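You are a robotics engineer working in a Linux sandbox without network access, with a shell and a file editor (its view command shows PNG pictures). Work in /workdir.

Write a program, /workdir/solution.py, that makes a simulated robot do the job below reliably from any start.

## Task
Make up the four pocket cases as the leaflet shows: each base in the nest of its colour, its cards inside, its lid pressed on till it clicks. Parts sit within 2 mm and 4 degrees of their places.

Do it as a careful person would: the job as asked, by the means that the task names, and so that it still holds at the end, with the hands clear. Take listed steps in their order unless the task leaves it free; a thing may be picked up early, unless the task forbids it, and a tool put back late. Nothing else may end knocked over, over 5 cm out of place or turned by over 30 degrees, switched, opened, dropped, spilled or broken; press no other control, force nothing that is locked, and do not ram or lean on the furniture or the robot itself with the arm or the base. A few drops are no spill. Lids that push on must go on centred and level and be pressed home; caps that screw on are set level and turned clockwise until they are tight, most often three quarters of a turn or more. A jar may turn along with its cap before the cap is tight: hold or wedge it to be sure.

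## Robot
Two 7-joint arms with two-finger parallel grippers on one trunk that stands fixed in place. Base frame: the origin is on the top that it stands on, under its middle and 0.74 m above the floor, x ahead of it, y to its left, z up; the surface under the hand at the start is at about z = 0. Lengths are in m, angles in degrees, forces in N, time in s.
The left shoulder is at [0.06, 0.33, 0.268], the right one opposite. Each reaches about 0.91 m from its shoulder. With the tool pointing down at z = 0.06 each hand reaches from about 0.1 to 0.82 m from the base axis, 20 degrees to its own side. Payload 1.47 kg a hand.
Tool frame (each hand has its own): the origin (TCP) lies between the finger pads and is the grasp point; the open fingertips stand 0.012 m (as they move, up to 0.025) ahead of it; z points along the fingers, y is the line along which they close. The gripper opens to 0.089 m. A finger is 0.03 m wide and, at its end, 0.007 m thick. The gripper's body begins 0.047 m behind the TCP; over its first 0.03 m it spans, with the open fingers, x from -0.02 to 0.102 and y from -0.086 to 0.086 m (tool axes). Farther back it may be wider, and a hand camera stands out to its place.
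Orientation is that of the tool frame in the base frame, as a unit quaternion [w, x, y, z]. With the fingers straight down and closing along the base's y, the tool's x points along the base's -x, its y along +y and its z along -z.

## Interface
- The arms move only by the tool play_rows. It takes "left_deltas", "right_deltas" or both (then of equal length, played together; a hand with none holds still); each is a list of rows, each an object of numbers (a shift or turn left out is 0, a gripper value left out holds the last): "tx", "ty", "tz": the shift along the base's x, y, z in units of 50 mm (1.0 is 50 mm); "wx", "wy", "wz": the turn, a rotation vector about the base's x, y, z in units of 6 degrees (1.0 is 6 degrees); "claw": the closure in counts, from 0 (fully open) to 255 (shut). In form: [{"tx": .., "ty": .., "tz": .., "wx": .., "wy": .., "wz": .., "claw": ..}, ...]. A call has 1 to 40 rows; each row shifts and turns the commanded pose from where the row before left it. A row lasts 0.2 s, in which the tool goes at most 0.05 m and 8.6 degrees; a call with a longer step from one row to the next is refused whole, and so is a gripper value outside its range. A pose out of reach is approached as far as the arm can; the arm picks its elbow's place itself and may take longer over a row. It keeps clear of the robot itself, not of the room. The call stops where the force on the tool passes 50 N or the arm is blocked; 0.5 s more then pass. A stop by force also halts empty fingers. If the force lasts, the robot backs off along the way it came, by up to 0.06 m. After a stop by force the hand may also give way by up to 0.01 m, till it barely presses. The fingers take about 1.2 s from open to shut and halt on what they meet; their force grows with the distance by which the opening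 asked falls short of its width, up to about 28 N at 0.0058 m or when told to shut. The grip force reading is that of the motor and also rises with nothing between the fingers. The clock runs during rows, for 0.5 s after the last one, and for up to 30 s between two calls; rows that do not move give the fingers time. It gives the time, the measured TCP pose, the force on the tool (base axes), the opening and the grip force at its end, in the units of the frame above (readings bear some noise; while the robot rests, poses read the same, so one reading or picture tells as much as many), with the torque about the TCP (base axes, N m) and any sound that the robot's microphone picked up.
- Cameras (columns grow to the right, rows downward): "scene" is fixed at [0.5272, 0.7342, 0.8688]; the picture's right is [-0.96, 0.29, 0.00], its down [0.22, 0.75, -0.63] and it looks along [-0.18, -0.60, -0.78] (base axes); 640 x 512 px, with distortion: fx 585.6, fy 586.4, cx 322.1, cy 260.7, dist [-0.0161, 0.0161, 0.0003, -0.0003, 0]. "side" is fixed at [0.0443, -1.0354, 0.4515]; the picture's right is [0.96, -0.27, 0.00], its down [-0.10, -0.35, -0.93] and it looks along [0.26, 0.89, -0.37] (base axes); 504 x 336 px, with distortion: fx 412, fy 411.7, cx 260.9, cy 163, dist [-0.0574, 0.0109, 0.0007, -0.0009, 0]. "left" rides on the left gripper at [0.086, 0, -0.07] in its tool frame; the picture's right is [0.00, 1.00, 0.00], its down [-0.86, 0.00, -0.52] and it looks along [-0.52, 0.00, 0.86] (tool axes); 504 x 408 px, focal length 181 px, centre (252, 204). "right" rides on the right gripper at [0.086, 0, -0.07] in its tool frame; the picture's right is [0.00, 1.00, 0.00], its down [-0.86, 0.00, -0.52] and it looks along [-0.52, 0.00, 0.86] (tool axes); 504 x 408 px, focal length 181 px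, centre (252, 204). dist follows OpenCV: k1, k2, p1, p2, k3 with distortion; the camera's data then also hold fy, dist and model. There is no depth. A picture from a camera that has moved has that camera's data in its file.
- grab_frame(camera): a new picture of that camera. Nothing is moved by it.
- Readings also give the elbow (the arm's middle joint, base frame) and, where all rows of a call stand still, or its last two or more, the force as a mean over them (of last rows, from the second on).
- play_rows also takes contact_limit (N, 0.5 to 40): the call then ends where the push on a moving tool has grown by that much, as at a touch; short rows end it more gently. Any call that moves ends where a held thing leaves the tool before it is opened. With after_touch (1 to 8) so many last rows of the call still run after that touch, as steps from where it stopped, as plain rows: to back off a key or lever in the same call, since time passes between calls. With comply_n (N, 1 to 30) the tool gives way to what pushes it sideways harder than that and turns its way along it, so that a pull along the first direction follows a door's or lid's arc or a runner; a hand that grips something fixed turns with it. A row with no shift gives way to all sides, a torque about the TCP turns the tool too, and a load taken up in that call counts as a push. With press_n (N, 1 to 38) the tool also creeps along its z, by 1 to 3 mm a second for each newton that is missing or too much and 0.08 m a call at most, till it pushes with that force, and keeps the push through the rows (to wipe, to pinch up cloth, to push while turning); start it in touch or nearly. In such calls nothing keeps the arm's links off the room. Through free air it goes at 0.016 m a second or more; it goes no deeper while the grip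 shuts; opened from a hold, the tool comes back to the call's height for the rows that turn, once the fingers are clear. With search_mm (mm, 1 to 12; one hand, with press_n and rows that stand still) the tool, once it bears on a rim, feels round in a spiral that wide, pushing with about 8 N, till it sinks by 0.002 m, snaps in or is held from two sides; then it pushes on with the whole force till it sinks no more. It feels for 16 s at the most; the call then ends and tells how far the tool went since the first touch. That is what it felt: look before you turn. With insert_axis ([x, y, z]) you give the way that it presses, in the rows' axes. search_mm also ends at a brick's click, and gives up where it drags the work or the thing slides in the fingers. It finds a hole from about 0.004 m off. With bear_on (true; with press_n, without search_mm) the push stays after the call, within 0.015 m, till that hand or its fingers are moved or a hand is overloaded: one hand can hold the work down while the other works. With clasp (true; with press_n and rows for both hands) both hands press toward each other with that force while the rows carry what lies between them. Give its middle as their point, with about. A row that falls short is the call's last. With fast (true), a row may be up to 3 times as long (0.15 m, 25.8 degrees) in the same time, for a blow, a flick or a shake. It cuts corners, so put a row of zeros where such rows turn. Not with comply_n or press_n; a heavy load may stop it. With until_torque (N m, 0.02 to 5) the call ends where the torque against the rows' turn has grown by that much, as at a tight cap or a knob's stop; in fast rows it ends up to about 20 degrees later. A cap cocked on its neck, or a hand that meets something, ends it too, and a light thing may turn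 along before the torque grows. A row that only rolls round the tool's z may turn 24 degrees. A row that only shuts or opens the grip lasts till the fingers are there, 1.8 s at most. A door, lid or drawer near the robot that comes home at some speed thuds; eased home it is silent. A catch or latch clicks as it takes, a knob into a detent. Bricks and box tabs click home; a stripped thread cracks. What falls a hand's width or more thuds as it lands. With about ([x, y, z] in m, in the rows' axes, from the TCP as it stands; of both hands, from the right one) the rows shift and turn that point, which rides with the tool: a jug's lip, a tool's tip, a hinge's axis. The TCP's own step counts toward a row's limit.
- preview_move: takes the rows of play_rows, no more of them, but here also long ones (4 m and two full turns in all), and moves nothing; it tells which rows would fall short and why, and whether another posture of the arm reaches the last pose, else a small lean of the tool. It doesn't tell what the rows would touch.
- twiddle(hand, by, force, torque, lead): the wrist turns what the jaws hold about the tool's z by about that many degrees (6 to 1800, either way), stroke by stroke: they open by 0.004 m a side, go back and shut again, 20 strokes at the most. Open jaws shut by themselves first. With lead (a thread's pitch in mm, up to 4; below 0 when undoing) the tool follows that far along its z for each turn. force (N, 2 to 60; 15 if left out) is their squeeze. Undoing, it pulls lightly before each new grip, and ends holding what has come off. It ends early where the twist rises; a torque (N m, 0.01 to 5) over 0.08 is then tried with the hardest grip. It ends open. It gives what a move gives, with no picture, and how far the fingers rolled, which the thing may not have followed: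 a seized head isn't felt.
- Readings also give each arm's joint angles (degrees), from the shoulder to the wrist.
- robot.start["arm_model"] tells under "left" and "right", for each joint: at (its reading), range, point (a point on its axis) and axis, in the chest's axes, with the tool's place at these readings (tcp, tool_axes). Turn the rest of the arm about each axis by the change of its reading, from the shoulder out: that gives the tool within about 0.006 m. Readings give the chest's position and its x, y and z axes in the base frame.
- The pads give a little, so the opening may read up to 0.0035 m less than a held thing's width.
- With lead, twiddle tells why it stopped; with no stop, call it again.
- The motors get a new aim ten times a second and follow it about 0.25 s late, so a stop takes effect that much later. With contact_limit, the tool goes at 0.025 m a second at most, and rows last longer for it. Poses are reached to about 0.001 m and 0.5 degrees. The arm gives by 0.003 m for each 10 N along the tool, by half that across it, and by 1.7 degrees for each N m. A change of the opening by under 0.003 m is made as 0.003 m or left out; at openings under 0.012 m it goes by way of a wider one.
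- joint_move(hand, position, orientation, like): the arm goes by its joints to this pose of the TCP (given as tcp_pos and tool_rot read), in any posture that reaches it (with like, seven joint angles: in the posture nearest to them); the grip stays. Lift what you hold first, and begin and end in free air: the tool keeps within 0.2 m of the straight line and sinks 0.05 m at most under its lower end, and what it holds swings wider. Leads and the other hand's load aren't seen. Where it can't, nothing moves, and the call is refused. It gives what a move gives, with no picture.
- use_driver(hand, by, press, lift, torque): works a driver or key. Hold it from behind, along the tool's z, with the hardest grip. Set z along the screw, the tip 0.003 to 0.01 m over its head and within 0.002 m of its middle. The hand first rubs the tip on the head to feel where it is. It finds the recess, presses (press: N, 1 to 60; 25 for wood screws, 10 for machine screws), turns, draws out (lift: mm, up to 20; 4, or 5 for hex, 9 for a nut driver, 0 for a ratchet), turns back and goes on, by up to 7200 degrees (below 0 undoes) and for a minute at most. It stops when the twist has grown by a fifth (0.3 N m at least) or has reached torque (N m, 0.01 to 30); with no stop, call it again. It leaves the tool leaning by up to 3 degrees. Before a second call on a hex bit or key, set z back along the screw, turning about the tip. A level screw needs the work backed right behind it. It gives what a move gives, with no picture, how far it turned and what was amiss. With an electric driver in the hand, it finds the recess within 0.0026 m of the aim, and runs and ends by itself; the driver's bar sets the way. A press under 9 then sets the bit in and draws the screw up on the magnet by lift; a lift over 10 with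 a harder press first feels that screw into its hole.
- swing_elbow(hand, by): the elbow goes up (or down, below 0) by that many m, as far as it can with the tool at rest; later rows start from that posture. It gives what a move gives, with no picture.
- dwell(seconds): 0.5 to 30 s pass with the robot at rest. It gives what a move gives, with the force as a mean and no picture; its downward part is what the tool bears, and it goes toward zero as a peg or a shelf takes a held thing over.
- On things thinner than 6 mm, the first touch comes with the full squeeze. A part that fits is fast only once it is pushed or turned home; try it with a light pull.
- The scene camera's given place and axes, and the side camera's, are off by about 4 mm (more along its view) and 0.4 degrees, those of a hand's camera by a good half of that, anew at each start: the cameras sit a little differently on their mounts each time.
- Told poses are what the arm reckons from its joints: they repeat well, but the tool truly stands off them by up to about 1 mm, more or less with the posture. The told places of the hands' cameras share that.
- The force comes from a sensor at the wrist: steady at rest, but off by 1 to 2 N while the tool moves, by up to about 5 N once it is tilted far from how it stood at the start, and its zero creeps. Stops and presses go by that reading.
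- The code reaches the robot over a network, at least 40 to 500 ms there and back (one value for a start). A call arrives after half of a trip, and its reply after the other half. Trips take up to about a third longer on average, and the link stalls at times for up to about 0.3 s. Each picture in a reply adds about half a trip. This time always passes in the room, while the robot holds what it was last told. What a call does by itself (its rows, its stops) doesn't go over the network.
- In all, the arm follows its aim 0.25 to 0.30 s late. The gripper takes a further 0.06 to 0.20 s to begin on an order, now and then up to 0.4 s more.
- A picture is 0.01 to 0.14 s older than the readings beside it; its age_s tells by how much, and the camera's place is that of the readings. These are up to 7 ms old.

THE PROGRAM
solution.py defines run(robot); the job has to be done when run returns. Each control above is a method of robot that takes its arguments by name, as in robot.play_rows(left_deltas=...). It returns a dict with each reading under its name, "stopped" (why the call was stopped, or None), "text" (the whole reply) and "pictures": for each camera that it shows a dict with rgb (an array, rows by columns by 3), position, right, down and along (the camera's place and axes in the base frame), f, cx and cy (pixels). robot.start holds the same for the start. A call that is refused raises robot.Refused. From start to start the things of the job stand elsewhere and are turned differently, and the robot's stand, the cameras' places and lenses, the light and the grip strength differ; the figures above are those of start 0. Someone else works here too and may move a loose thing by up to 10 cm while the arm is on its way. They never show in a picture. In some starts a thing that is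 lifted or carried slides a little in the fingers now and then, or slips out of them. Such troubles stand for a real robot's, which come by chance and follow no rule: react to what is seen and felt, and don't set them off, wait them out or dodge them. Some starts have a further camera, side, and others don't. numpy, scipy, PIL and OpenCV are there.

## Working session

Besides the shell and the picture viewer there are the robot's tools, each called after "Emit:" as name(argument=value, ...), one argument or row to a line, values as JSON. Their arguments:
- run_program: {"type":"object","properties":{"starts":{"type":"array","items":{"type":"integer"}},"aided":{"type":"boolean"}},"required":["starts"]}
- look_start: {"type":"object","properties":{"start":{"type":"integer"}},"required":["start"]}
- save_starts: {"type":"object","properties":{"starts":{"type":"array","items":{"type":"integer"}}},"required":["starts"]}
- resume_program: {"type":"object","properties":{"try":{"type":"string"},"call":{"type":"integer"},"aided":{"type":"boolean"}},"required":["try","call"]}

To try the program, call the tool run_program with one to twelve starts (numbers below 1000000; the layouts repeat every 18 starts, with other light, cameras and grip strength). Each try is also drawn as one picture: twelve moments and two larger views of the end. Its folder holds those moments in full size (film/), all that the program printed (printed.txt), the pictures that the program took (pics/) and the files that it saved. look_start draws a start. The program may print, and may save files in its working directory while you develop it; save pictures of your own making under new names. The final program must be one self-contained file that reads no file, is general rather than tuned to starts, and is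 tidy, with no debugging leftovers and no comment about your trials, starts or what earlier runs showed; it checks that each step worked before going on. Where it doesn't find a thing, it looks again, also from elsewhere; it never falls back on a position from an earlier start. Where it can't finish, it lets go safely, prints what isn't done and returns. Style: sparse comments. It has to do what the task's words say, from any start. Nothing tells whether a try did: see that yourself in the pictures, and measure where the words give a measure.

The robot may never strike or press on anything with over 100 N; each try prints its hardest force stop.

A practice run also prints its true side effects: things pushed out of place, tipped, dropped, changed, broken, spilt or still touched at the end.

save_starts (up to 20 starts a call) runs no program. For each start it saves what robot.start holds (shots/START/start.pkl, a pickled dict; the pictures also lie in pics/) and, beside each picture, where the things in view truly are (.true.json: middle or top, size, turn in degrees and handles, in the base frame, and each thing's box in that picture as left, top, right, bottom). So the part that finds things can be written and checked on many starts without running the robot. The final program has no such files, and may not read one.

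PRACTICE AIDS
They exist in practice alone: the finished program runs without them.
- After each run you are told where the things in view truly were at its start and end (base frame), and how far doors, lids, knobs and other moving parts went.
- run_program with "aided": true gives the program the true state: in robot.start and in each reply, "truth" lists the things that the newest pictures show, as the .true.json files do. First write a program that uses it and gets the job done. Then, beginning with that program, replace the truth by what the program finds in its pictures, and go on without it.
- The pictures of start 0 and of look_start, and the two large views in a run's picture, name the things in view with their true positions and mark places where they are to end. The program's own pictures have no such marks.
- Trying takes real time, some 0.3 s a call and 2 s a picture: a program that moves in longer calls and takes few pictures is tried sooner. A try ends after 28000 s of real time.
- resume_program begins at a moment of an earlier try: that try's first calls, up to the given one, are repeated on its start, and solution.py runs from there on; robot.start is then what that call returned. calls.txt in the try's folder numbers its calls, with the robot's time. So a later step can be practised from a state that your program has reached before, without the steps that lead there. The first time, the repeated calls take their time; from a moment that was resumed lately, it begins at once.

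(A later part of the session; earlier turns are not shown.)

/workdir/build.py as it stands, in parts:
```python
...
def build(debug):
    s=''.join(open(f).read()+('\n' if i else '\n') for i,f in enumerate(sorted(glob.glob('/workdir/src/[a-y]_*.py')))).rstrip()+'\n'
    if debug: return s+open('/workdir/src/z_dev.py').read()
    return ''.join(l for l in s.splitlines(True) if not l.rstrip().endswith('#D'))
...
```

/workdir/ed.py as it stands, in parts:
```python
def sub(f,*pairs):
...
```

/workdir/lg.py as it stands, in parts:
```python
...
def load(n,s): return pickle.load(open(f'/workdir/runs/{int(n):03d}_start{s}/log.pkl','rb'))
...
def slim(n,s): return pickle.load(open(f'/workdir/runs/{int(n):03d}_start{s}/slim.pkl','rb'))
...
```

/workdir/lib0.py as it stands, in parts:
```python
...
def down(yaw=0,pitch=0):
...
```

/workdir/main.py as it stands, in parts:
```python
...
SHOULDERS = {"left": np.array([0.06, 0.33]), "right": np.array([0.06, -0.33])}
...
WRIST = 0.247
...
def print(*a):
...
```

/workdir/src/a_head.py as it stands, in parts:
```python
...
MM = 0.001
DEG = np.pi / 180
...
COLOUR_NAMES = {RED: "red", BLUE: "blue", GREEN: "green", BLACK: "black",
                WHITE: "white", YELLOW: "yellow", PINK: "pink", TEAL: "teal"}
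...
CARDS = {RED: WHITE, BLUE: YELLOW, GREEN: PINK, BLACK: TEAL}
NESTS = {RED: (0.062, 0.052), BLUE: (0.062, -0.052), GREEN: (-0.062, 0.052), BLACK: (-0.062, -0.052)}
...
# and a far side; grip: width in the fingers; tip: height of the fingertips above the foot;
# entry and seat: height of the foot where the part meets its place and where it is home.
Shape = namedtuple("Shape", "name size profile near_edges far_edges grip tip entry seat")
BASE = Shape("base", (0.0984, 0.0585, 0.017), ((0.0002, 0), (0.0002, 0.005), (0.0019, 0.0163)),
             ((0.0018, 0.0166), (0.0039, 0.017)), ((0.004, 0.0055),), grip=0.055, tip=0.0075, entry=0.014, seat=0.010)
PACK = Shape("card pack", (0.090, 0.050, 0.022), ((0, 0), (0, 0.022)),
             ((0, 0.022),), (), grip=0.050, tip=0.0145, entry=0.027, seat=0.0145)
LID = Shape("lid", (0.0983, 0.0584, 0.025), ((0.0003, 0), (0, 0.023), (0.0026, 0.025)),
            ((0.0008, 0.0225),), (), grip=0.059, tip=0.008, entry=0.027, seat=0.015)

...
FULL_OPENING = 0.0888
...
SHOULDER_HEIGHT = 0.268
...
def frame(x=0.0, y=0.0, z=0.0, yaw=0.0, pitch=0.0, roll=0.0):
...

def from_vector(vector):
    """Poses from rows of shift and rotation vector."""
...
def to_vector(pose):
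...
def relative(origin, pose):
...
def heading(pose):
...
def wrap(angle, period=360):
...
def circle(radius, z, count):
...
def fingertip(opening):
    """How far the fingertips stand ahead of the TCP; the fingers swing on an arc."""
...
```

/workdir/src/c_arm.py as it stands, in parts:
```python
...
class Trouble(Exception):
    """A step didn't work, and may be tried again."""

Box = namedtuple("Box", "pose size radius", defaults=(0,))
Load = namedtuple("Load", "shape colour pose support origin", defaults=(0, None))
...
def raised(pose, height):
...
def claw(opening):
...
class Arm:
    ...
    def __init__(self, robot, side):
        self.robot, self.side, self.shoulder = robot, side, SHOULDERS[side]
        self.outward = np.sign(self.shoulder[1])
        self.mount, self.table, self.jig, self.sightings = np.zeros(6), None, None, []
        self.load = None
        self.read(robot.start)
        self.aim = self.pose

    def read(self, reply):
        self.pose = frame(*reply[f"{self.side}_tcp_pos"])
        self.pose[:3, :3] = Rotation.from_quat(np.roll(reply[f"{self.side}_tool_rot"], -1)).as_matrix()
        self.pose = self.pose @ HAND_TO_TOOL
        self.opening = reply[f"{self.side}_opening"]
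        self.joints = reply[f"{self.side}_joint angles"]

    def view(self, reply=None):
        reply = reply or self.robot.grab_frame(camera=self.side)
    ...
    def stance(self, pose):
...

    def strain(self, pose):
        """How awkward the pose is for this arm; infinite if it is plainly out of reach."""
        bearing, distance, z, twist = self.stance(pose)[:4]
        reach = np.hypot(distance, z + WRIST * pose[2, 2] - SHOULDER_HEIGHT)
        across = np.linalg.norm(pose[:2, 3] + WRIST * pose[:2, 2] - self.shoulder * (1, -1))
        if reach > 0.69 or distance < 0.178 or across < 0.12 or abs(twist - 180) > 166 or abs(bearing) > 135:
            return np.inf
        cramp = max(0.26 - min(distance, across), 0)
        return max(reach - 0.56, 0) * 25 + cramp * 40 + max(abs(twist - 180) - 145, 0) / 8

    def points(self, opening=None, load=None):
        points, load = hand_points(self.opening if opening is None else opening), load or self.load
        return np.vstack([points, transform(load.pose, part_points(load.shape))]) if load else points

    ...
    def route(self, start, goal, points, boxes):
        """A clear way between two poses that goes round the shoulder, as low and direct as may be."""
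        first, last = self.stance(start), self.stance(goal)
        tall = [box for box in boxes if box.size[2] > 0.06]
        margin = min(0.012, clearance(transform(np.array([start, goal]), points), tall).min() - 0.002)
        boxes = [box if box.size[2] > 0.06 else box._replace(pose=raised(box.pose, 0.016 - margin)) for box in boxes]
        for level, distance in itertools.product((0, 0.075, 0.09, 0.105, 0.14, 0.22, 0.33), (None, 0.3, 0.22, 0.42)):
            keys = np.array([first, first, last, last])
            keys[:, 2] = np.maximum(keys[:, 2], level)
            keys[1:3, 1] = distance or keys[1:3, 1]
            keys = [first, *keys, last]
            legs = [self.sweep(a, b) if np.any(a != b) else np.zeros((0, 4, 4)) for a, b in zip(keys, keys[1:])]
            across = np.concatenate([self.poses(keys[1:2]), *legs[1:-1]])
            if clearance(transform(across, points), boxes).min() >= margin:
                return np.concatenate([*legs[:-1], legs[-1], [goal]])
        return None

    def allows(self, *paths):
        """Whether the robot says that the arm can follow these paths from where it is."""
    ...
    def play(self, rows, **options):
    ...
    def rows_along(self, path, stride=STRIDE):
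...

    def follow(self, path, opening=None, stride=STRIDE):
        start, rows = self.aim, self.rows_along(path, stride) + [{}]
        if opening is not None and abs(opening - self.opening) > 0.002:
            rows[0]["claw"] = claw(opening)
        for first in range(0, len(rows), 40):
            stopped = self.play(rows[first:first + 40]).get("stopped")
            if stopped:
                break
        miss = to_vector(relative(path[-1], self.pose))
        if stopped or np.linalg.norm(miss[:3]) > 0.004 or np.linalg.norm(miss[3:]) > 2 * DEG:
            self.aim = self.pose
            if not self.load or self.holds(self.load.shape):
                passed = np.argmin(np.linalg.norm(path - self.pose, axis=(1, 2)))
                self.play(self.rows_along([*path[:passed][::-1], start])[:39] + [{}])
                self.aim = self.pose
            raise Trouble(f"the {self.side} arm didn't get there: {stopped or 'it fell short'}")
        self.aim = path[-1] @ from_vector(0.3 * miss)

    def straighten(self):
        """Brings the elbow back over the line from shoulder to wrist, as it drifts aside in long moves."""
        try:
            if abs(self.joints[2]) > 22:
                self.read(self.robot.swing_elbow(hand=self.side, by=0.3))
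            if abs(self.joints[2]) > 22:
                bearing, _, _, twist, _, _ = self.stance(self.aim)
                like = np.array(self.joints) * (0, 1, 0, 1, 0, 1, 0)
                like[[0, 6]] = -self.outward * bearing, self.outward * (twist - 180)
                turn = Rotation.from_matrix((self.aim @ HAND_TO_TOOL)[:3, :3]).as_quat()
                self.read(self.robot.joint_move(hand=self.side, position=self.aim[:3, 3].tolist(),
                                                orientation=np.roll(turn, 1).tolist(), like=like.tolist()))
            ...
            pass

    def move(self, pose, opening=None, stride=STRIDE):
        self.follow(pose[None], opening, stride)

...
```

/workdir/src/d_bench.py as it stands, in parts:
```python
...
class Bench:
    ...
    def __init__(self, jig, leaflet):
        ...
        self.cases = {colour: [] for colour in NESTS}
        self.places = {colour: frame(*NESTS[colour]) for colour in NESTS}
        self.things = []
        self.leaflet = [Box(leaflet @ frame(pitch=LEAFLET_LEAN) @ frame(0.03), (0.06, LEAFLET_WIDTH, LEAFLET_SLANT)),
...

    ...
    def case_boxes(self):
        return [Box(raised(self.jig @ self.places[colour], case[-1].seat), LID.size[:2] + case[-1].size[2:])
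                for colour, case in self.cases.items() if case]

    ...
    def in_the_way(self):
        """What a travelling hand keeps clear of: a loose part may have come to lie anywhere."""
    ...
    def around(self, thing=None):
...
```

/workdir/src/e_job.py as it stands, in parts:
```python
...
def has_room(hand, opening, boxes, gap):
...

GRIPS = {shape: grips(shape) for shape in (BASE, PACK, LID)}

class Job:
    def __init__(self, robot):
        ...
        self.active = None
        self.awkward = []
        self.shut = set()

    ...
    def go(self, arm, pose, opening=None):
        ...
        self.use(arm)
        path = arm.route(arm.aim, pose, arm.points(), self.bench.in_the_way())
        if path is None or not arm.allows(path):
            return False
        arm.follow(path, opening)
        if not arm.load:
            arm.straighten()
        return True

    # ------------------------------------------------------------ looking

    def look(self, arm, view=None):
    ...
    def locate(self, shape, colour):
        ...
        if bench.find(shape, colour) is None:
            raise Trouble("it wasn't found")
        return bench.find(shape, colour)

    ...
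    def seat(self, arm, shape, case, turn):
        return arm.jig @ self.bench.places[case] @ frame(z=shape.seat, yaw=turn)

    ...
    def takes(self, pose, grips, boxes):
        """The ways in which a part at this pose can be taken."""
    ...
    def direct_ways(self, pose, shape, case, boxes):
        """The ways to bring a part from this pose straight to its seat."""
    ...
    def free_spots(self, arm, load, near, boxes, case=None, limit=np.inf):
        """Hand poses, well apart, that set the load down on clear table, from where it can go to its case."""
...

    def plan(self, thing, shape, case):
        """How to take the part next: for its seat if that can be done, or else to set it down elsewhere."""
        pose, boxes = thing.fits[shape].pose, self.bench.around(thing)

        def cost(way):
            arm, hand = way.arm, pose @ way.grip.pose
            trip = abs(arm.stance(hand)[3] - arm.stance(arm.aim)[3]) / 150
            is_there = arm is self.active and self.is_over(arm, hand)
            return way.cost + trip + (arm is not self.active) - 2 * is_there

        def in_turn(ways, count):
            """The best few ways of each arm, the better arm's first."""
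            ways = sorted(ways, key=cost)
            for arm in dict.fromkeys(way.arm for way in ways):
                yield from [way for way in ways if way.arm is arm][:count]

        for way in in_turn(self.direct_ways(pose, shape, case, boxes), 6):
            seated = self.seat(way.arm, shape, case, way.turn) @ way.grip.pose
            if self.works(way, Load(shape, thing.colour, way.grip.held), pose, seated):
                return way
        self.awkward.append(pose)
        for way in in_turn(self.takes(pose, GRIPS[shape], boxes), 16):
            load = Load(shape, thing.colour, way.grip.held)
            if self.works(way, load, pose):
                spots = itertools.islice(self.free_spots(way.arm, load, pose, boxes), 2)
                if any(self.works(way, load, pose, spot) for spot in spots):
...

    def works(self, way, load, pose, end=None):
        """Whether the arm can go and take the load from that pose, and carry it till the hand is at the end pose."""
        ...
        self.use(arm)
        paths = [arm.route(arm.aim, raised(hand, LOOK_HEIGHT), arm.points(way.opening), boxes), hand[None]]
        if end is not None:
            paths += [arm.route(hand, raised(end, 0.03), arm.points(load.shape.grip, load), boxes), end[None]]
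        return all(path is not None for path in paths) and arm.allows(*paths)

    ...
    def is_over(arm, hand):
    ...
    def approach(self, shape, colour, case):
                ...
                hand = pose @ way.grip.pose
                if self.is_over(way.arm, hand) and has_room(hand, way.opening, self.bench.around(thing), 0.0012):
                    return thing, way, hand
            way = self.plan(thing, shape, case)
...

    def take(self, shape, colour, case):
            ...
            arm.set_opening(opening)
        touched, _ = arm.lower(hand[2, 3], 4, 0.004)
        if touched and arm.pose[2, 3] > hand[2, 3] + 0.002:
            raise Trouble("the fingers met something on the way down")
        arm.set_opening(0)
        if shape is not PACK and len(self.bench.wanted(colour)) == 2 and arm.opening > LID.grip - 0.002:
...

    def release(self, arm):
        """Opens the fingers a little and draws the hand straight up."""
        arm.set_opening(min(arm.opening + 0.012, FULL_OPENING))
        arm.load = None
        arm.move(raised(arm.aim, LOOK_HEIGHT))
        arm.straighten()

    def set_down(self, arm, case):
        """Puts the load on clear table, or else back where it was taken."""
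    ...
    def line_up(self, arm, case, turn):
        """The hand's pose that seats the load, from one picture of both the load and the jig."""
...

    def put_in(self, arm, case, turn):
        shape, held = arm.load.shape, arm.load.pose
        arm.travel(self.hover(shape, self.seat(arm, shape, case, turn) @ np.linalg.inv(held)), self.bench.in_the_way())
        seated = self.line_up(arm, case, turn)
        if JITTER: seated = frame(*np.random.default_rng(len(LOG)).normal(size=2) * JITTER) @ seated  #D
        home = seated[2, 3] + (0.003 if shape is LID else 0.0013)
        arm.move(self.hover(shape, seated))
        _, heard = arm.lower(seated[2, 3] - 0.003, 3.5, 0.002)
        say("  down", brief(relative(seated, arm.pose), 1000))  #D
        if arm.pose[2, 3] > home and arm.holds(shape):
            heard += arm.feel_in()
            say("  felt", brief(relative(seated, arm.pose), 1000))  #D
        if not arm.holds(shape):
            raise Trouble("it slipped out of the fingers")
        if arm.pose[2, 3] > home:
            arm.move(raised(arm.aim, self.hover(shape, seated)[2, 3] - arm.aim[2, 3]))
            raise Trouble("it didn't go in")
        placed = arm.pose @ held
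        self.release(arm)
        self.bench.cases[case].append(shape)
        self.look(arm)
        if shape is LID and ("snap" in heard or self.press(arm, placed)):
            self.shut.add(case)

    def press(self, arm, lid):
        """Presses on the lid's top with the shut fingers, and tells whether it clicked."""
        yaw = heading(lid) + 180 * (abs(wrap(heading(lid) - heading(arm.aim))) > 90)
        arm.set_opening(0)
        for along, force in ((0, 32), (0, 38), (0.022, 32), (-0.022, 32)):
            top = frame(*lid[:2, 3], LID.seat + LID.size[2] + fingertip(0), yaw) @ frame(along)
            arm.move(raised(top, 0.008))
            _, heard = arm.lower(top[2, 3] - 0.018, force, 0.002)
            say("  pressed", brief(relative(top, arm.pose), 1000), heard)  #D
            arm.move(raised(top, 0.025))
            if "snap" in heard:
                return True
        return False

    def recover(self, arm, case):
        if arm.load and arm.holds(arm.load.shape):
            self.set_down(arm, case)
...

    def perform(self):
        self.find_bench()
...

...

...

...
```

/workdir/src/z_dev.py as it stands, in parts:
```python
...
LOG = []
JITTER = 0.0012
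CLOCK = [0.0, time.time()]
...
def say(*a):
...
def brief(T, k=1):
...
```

```bash
cd /workdir; python3 - <<'E'
from lg import *
D=pickle.load(open('/tmp/pv.pkl','rb'))
def ac(d): T=d['T']; return np.linalg.norm(T[:2,3]+WRIST*T[:2,2]-SHOULDERS[d['h']]*(1,-1))
B=[d for d in D if d['r']==13 and d['why'] and 'other' in d['why']]
print(len(B))
for d in B[::max(1,len(B)//12)]: print('BAD',d['s'],d['h'][0],'%.0f d %.3f z %.3f tw %.0f p %.0f'%tuple(d['S']),'across %.3f'%ac(d),'j3 %.0f'%d['j3'])
O=sorted([d for d in D if d['r']==13 and not d['why'] and ac(d)<.19 and d['S'][2]<.05],key=ac)
for d in O[::max(1,len(O)//10)]: print('ok ',d['s'],d['h'][0],'%.0f d %.3f z %.3f tw %.0f p %.0f'%tuple(d['S']),'across %.3f'%ac(d),'j3 %.0f'%d['j3'])
st,L=slim(13,29); print([l for l in L[1409][2]['text'].splitlines() if 'short' in l])
st,L=slim(13,31); print([(i+1,L[i][0],L[i][1].get('by'),L[i][2] if isinstance(L[i][2],str) else L[i][2].get('right_joint angles')) for i in range(35,39)])
st,L=slim(13,31); 
for i in range(2313,2320): n,k,o=L[i]; print(n,o.get('right_tcp_pos'),o.get('right_ft_force'),o.get('right_opening'),o.get('right_joint angles'),[t['centre'] for t in o.get('truth',[]) if t['name']=='blue pocket case lid'])
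E
grep -h "plan" runs/013_start*/say.txt | grep -E "\| -?[0-9.]+ -?(30|45)\.0 " | cut -c1-170 | head -5
```

```text
16
BAD 29 r 76 d 0.595 z 0.074 tw 187 p -0 across 0.168 j3 -4
BAD 29 r 76 d 0.584 z 0.074 tw 187 p -0 across 0.173 j3 -4
BAD 29 r 76 d 0.606 z 0.074 tw 187 p -0 across 0.164 j3 -4
BAD 29 r 77 d 0.592 z 0.073 tw 183 p -0 across 0.153 j3 18
BAD 29 r 77 d 0.581 z 0.073 tw 183 p -0 across 0.157 j3 18
BAD 29 r 78 d 0.603 z 0.073 tw 183 p -0 across 0.149 j3 18
BAD 29 l -93 d 0.534 z 0.289 tw 59 p -0 across 0.129 j3 -14
BAD 29 l -94 d 0.528 z 0.289 tw 60 p -0 across 0.137 j3 -14
BAD 29 l -93 d 0.534 z 0.220 tw 239 p -0 across 0.129 j3 -14
BAD 29 l -94 d 0.528 z 0.220 tw 240 p -0 across 0.137 j3 -14
BAD 29 l -88 d 0.530 z 0.330 tw 60 p -0 across 0.132 j3 -14
BAD 29 l -89 d 0.525 z 0.330 tw 61 p -0 across 0.136 j3 -14
BAD 32 l -78 d 0.667 z 0.074 tw 321 p -0 across 0.141 j3 -4
BAD 32 l -77 d 0.659 z 0.074 tw 320 p -0 across 0.147 j3 -4
BAD 32 l -74 d 0.663 z 0.219 tw 144 p -0 across 0.184 j3 -4
BAD 32 l -78 d 0.668 z 0.074 tw 321 p -0 across 0.141 j3 -4
ok  19 r 81 d 0.545 z 0.030 tw 51 p -0 across 0.148 j3 -6
ok  19 l -82 d 0.529 z 0.038 tw 207 p 0 across 0.154 j3 -0
ok  35 l -86 d 0.511 z 0.029 tw 309 p 0 across 0.155 j3 -4
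ok  31 r 79 d 0.533 z 0.029 tw 190 p 0 across 0.172 j3 -6
ok  31 r 76 d 0.577 z 0.029 tw 193 p 0 across 0.175 j3 13
ok  20 r 75 d 0.579 z 0.029 tw 283 p -0 across 0.184 j3 18
ok  29 l -99 d 0.501 z 0.030 tw 66 p -15 across 0.185 j3 -14
ok  29 l -94 d 0.476 z 0.030 tw 63 p -15 across 0.188 j3 -14
ok  25 l -90 d 0.470 z 0.029 tw 124 p 0 across 0.190 j3 -28
['left hand out of reach, approached as far as the arm can: row 37 (row 37: the arm would meet the other arm; short by 0.029 m and 4.0 degrees)']
[(36, 'preview_move', None, None), (37, 'play_rows', None, [38.0, -47.7, 15.1, 181.2, 15.8, 46.7, 3.7]), (38, 'grab_frame', None, None), (39, 'play_ro
play_rows [0.1639, 0.193, 0.0735] [0.1, -1.0, -1.0] 0.0744 [51.7, 26.8, 29.3, 112.4, -18.4, 45.4, 2.2] [[0.163, 0.194, 0.013]]
swing_elbow [0.164, 0.1928, 0.0739] [0.1, -0.8, -0.8] 0.0744 [65.6, 24.2, 14.1, 112.9, -8.7, 43.8, -4.5] [[0.163, 0.194, 0.013]]
grab_frame None None None None [[0.163, 0.194, 0.013]]
play_rows [0.1626, 0.1944, 0.0455] [0.2, -0.8, -0.7] 0.0744 [67.9, 27.4, 11.7, 113.1, -8.7, 40.2, -4.2] [[0.202, 0.228, 0.013]]
play_rows [0.1631, 0.1944, 0.0427] [0.3, -0.7, -0.3] 0.0744 [67.9, 27.8, 11.7, 113.2, -9.0, 39.8, -4.1] [[0.203, 0.228, 0.013]]
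play_rows [0.1629, 0.1945, 0.0427] [0.3, -0.8, -1.3] 0.0863 [67.8, 27.8, 11.8, 113.2, -8.9, 39.8, -4.1] [[0.203, 0.228, 0.013]]
play_rows [0.1629, 0.1941, 0.0879] [0.1, -1.1, -1.0] 0.0863 [66.8, 22.7, 13.1, 112.3, -7.4, 45.6, -5.2] [[0.203, 0.228, 0.013]]
[1815 3108] plan left (0.6834 0.7989 0.0000 | -101.8 -0.0 0.0) grip (21.9 0.0 29.3 | 0.0 30.0 0.0) 0.075 turn None ev 0.0 w 0.6 [ 28.81   0.68 229.41]
[737 1123] plan left (0.4493 0.5952 0.0000 | 171.6 -0.0 0.0) grip (47.5 5.3 29.0 | 20.0 45.0 0.0) 0.089 turn None ev -0.0 w 0.3 [ 53.64   0.29 138.  ]
[752 1150] plan left (0.4554 0.5971 0.0001 | -3.9 0.0 -0.0) grip (-47.5 -5.3 29.0 | -160.0 45.0 0.0) 0.089 turn None ev 0.0 w 0.4 [ 50.32   0.28 145.74]
[767 1178] plan left (0.4553 0.5990 0.0001 | -1.5 -0.0 -0.0) grip (-47.5 -5.3 29.0 | -160.0 45.0 0.0) 0.089 turn None ev -0.0 w 0.3 [ 49.03   0.28 149.44]
[782 1205] plan left (0.4514 0.5980 -0.0000 | -19.4 0.0 -0.0) grip (47.5 -5.3 29.0 | -20.0 45.0 -0.0) 0.089 turn None ev -0.0 w 0.6 [ 13.48   0.59 307.14]
```

```bash
cd /workdir; python3 - <<'E'
from ed import sub
s=open('src/c_arm.py').read()
a=s.index('    def strain('); b=s.index('    def points(')
s=s[:a]+'''    def strain(self, pose, caution=0):
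        """How awkward the pose is for this arm; infinite if it is out of reach, or within caution of that."""
        bearing, distance, z, twist = self.stance(pose)[:4]
        reach = np.hypot(distance, z + WRIST * pose[2, 2] - SHOULDER_HEIGHT)
        across = np.linalg.norm(pose[:2, 3] + WRIST * pose[:2, 2] - self.shoulder * (1, -1))
        if min(0.69 - reach, distance - 0.182, across - 0.14) < caution or abs(twist - 180) > 166 or abs(bearing) > 135:
            return np.inf
        cramp = (max(0.26 - distance, 0) / 0.03) ** 2 + (max(0.26 - across, 0) / 0.036) ** 2
        return cramp + max(reach - 0.56, 0) * 25 + max(abs(twist - 180) - 145, 0) / 8

'''+s[b:]
a=s.index('    def follow('); b=s.index('    def straighten(')
s=s[:a]+'''    def follow(self, path, opening=None):
        """Follows the path. Where the arm can't, it backs off a little."""
        start, rows = self.aim, self.rows_along(path) + [{}]
        if opening is not None and abs(opening - self.opening) > 0.002:
            rows[0]["claw"] = claw(opening)
        for first in range(0, len(rows), 40):
            reply = self.play(rows[first:first + 40])
            stopped = reply.get("stopped") or "out of reach" in reply["text"] and first + 40 < len(rows)
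            if stopped:
                break
        miss = to_vector(relative(path[-1], self.pose))
        if not stopped and np.linalg.norm(miss[:3]) < 0.004 and np.linalg.norm(miss[3:]) < 2 * DEG:
            self.aim = path[-1] @ from_vector(0.3 * miss)
            return
        self.aim = self.pose
        self.check_load()
        passed = np.argmin(np.linalg.norm((path - self.pose) * (0.2, 0.2, 0.2, 1), axis=(1, 2)))
        self.play(self.rows_along([*path[:passed][::-1], start][:3])[:39] + [{}])
        self.aim = self.pose
        raise FellShort(f"the {self.side} arm didn't get there")

'''+s[b:]
a=s.index('    def move('); b=len(s)
s=s[:a]+'''    def move(self, pose, opening=None):
        self.follow(pose[None], opening)

    def travel(self, goal, boxes, opening=None, tries=2):
        path = self.route(self.aim, goal, self.points(max(self.opening, opening or 0)), boxes)
        if path is None:
            raise FellShort(f"there is no clear way for the {self.side} arm")
        try:
            self.follow(path, opening)
        except FellShort:
            if tries == 1:
                raise
            self.straighten()
            self.travel(goal, boxes, opening, tries - 1)
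        if not self.load:
            self.straighten()

    def lower(self, z, force, stride, by_way_of=()):
        """Goes straight down to z or till it meets that force, and tells whether it did."""
        top = by_way_of[-1] if by_way_of else self.aim
        goal = raised(top, z - top[2, 3])
        rows = self.rows_along([*by_way_of, goal], max(stride, (top[2, 3] - z) / 30))
        touched = bool(self.play(rows + [{}], contact_limit=force).get("stopped"))
        self.aim = raised(goal, self.pose[2, 3] - z) if touched else goal
        self.check_load()
        return touched

    def set_opening(self, opening):
        self.play([{"claw": claw(opening)}])

    def holds(self, shape):
        return abs(self.opening - shape.grip) < 0.004

    def check_load(self):
        if self.load and not self.holds(self.load.shape):
            self.aim = self.pose
            raise Trouble("it slipped out of the fingers")
'''
open('src/c_arm.py','w').write(s)
sub('src/c_arm.py','''Box = namedtuple("Box"''','''class FellShort(Trouble):
    """An arm couldn't get to a pose."""


class NotFound(Trouble):
    """A thing isn't to be seen anywhere."""


Box = namedtuple("Box"''',
'''        self.load = None
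        self.read(robot.start)''','''        self.load, self.clicks = None, 0
        self.read(robot.start)''',
'''        self.joints = reply[f"{self.side}_joint angles"]
''','''        self.joints = reply[f"{self.side}_joint angles"]
        self.clicks += "snap" in str(reply.get("heard"))
''',
'''        for level, distance in itertools.product((0, 0.075, 0.09, 0.105, 0.14, 0.22, 0.33), (None, 0.3, 0.22, 0.42)):
            keys = np.array([first, first, last, last])
            keys[:, 2] = np.maximum(keys[:, 2], level)
            keys[1:3, 1] = distance or keys[1:3, 1]
''','''        nearest = 0.26 if np.abs(first - last)[[0, 3, 4]].max() > 12 else 0
        for level, distance in itertools.product((0, 0.075, 0.09, 0.105, 0.14, 0.22, 0.33), (None, 0.3, 0.22, 0.42)):
            keys = np.array([first, first, last, last])
            keys[:, 2] = np.maximum(keys[:, 2], level)
            keys[1:3, 1] = distance or np.maximum(keys[1:3, 1], nearest)
''')

s=open('src/e_job.py').read()
a=s.index('    def plan('); b=s.index('    def works(')
s=s[:a]+'''    def plan(self, thing, shape, case):
        """How to take the part next: for its seat, or to set it down where it can be taken for that."""
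        pose, boxes = thing.fits[shape].pose, self.bench.around(thing)

        def cost(way):
            arm, hand = way.arm, pose @ way.grip.pose
            trip = abs(arm.stance(hand)[3] - arm.stance(arm.aim)[3]) / 150
            is_there = arm is self.active and self.is_over(arm, hand)
            return way.cost + 5 * (way.turn is None) + trip + (arm is not self.active) - 2 * is_there

        caution = dict(self.caution)
        ways = sorted([*self.direct_ways(pose, shape, case, boxes), *self.takes(pose, GRIPS[shape], boxes)], key=cost)
        ways = (way for way in ways if way.arm.strain(pose @ way.grip.pose, caution[way.arm]) < np.inf)
        for way in itertools.islice(ways, 24):
            load = Load(shape, thing.colour, way.grip.held)
            if way.turn is None:
                ends = itertools.islice(self.free_spots(way.arm, load, pose, boxes), 2)
            else:
                ends = [self.seat(way.arm, shape, case, way.turn) @ way.grip.pose]
            if any(self.works(way, load, pose, end) for end in ends):
                return way
            caution[way.arm] += 0.005
        raise Trouble("neither hand can take it")

'''+s[b:]
a=s.index('    def put_in('); b=s.index('    def perform(')
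s=s[:a]+'''    def put_in(self, arm, case, turn):
        shape, held = arm.load.shape, arm.load.pose
        arm.travel(self.hover(shape, self.seat(arm, shape, case, turn) @ np.linalg.inv(held)), self.bench.in_the_way())
        seated = self.line_up(arm, case, turn)
        if JITTER: seated = frame(*np.random.default_rng(len(LOG)).normal(size=2) * JITTER) @ seated  #D
        hover = self.hover(shape, seated)
        arm.move(hover)
        lift = []
        for offset in PROBES:
            above = [raised(seated @ frame(*offset), pose[2, 3] - seated[2, 3]) for pose in lift]
            arm.lower(seated[2, 3] - 0.003, 3.5, 0.002, lift + above)
            say("  down", (offset * 1000).round(1)[:2], brief(relative(seated, arm.pose), 1000))  #D
            if arm.pose[2, 3] < seated[2, 3] + shape.proud:
                break
            lift = [raised(arm.aim, max(hover[2, 3] - 0.01 - arm.aim[2, 3], 0.002))]
        else:
            arm.move(raised(lift[0], 0.01))
            raise Trouble("it didn't go in")
        placed, arm.clicks = arm.pose @ held, 0
        self.bench.cases[case].append(shape)
        self.bench.lids[case] = relative(arm.jig, placed)
        self.release(arm)
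        self.look(arm)

    def press(self, arm, case):
        """Presses on the lid's top with the shut fingers till it clicks."""
        lid = arm.jig @ self.bench.lids[case]
        yaw = heading(lid) + 180 * (abs(wrap(heading(lid) - heading(arm.aim))) > 90)
        for along, force in ((0, 32), (0, 38), (0.022, 32), (-0.022, 32)):
            if arm.clicks:
                break
            top = frame(*lid[:2, 3], LID.seat + LID.size[2] + fingertip(0), yaw) @ frame(along)
            if arm.opening > 0.005:
                arm.set_opening(0)
            arm.move(raised(top, 0.008))
            arm.lower(top[2, 3] - 0.02, force, 0.002)
            say("  pressed", brief(relative(top, arm.pose), 1000), arm.clicks)  #D
            arm.move(raised(top, 0.025))
        if arm.clicks:
            self.shut.add(case)

    def recover(self, arm, case):
        """Leaves the hand empty and clear of the parts."""
        if arm.load and arm.holds(arm.load.shape):
            self.set_down(arm, case)
        elif arm.load or arm.aim[2, 3] < 0.06:
            arm.load = None
            if arm.aim[2, 3] < 0.06:
                self.release(arm)
            self.look(arm)

    def add(self, shape, case):
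        colour = CARDS[case] if shape is PACK else case
        self.caution = dict.fromkeys(self.arms, 0)
        for _ in range(9):
            say("==", shape.name, COLOUR_NAMES[case])  #D
            try:
                self.recover(self.active, case)
                if shape not in self.bench.cases[case]:
                    arm, turn = self.take(shape, colour, case)
                    if turn is None:
                        self.awkward.append(arm.pose @ arm.load.pose)
                        continue
                    self.put_in(arm, case, turn)
                if shape is LID:
                    self.press(self.active, case)
                return
            except Trouble as trouble:
                print(f"{COLOUR_NAMES[colour]} {shape.name}: {trouble}")
                if isinstance(trouble, NotFound):
                    break
                if isinstance(trouble, FellShort):
                    self.caution[self.active] += 0.02
        self.let_go(self.active)

    def let_go(self, arm):
        """Empties the hand: on clear table if it can, or else on whatever is under it."""
        try:
            self.recover(arm, None)
        except Trouble:
            if arm.load and arm.holds(arm.load.shape):
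                arm.lower(0.02, 3, 0.003)
                self.release(arm)

'''+s[b:]
open('src/e_job.py','w').write(s)
sub('src/e_job.py','''        self.awkward = []
''','''        self.awkward, self.caution = [], {}
''',
'GRIPS = {shape','PROBES = np.vstack([[(0, 0, 0)], circle(1.2 * MM, 0, 6)[[0, 3, 1, 4, 2, 5]], circle(2.4 * MM, 0, 8)])\nGRIPS = {shape',
'''            raise Trouble("it wasn't found")''','''            raise NotFound("it wasn't found")''',
'''                if self.is_over(way.arm, hand) and has_room(hand, way.opening, self.bench.around(thing), 0.0012):
''','''                if (self.is_over(way.arm, hand) and has_room(hand, way.opening, self.bench.around(thing), 0.0012)
                        and (way.arm.strain(hand) < 1 or way.arm.allows(hand[None]))):
''',
'''        touched, _ = arm.lower(hand[2, 3], 4, 0.004)
        if touched and arm.pose[2, 3] > hand[2, 3] + 0.002:
            raise Trouble("the fingers met something on the way down")
''','''        touched = arm.lower(hand[2, 3], 4, 0.004)
        if arm.pose[2, 3] > hand[2, 3] + 0.002:
            arm.aim = arm.pose
            raise Trouble("the fingers met something") if touched else FellShort("the arm didn't get down to it")
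''',
'''        arm.set_opening(min(arm.opening + 0.012, FULL_OPENING))
        arm.load = None
''','''        arm.load = None
        arm.set_opening(min(arm.opening + 0.012, FULL_OPENING))
''',
'''        path = arm.route(arm.aim, pose, arm.points(), self.bench.in_the_way())
        if path is None or not arm.allows(path):
            return False
        arm.follow(path, opening)
        if not arm.load:
            arm.straighten()
        return True
''','''        path = arm.route(arm.aim, pose, arm.points(), self.bench.in_the_way())
        if path is None or not arm.allows(path):
            return False
        try:
            arm.travel(pose, self.bench.in_the_way(), opening)
        except FellShort:
            return False
        return True
''','''    def works(self, way, load, pose, end=None):''','''    def works(self, way, load, pose, end):''',
'''hand[None]]
        if end is not None:
            paths += [arm.route(hand, raised(end, 0.03), arm.points(load.shape.grip, load), boxes), end[None]]
''','''hand[None],
                 arm.route(hand, raised(end, 0.03), arm.points(load.shape.grip, load), boxes), end[None]]
''')
sub('src/d_bench.py','''        self.places = {colour: frame(*NESTS[colour]) for colour in NESTS}
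''','''        self.lids = {}
''','self.jig @ self.places[colour]','self.jig @ frame(*NESTS[colour])')
sub('src/e_job.py','arm.jig @ self.bench.places[case] @ frame(z=shape.seat, yaw=turn)','arm.jig @ frame(*NESTS[case], shape.seat, turn)')
sub('src/a_head.py','grip tip entry seat")','grip tip entry seat proud")','entry=0.014, seat=0.010)','entry=0.014, seat=0.010, proud=0.0013)','seat=0.0145)','seat=0.0145, proud=0.0015)','seat=0.015)','seat=0.015, proud=0.003)',
'where it is home.','where it is home; proud: by how much\n# it may stand above that when it has been let down.')
sub('src/z_dev.py','JITTER = 0.0012','JITTER = 0')
E
(OMP_NUM_THREADS=1 python3 mock.py 0 2 4 6 8 10 12 14 16 > /tmp/m1.txt & sleep 3; OMP_NUM_THREADS=1 python3 mock.py 1 3 5 7 9 11 13 15 17 > /tmp/m2.txt; wait); cat /tmp/m1.txt /tmp/m2.txt
```

```text
Traceback (most recent call last):
  File "/workdir/mock.py", line 161, in <module>
    print('layout',n,'bad',m.verdict(),'hits',m.hits,'calls',len(LOG),'est %.0fs'%m.cost,'robot %.0fs'%m.t,'cpu %.0fs'%(time.time()-t),'looks',buf.getvalue().count('lookout'),'relocs',buf.getvalue().count('==')-12,flush=True)
    ~~~~~^^^^^^^^^^^^^^^^^^^^^^^^^^^^^^^^^^^^^^^^^^^^^^^^^^^^^^^^^^^^^^^^^^^^^^^^^^^^^^^^^^^^^^^^^^^^^^^^^^^^^^^^^^^^^^^^^^^^^^^^^^^^^^^^^^^^^^^^^^^^^^^^^^^^^^^^^^^^^^^^^^^^^^^^^^^^^^^^^^^^^^^^^^^^^^^^^^^^^^^^^^^^^^^^^^^^^^^^
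TypeError: print() got an unexpected keyword argument 'flush'
Traceback (most recent call last):
  File "/workdir/mock.py", line 161, in <module>
    print('layout',n,'bad',m.verdict(),'hits',m.hits,'calls',len(LOG),'est %.0fs'%m.cost,'robot %.0fs'%m.t,'cpu %.0fs'%(time.time()-t),'looks',buf.getvalue().count('lookout'),'relocs',buf.getvalue().count('==')-12,flush=True)
    ~~~~~^^^^^^^^^^^^^^^^^^^^^^^^^^^^^^^^^^^^^^^^^^^^^^^^^^^^^^^^^^^^^^^^^^^^^^^^^^^^^^^^^^^^^^^^^^^^^^^^^^^^^^^^^^^^^^^^^^^^^^^^^^^^^^^^^^^^^^^^^^^^^^^^^^^^^^^^^^^^^^^^^^^^^^^^^^^^^^^^^^^^^^^^^^^^^^^^^^^^^^^^^^^^^^^^^^^^^^^^
TypeError: print() got an unexpected keyword argument 'flush'
```

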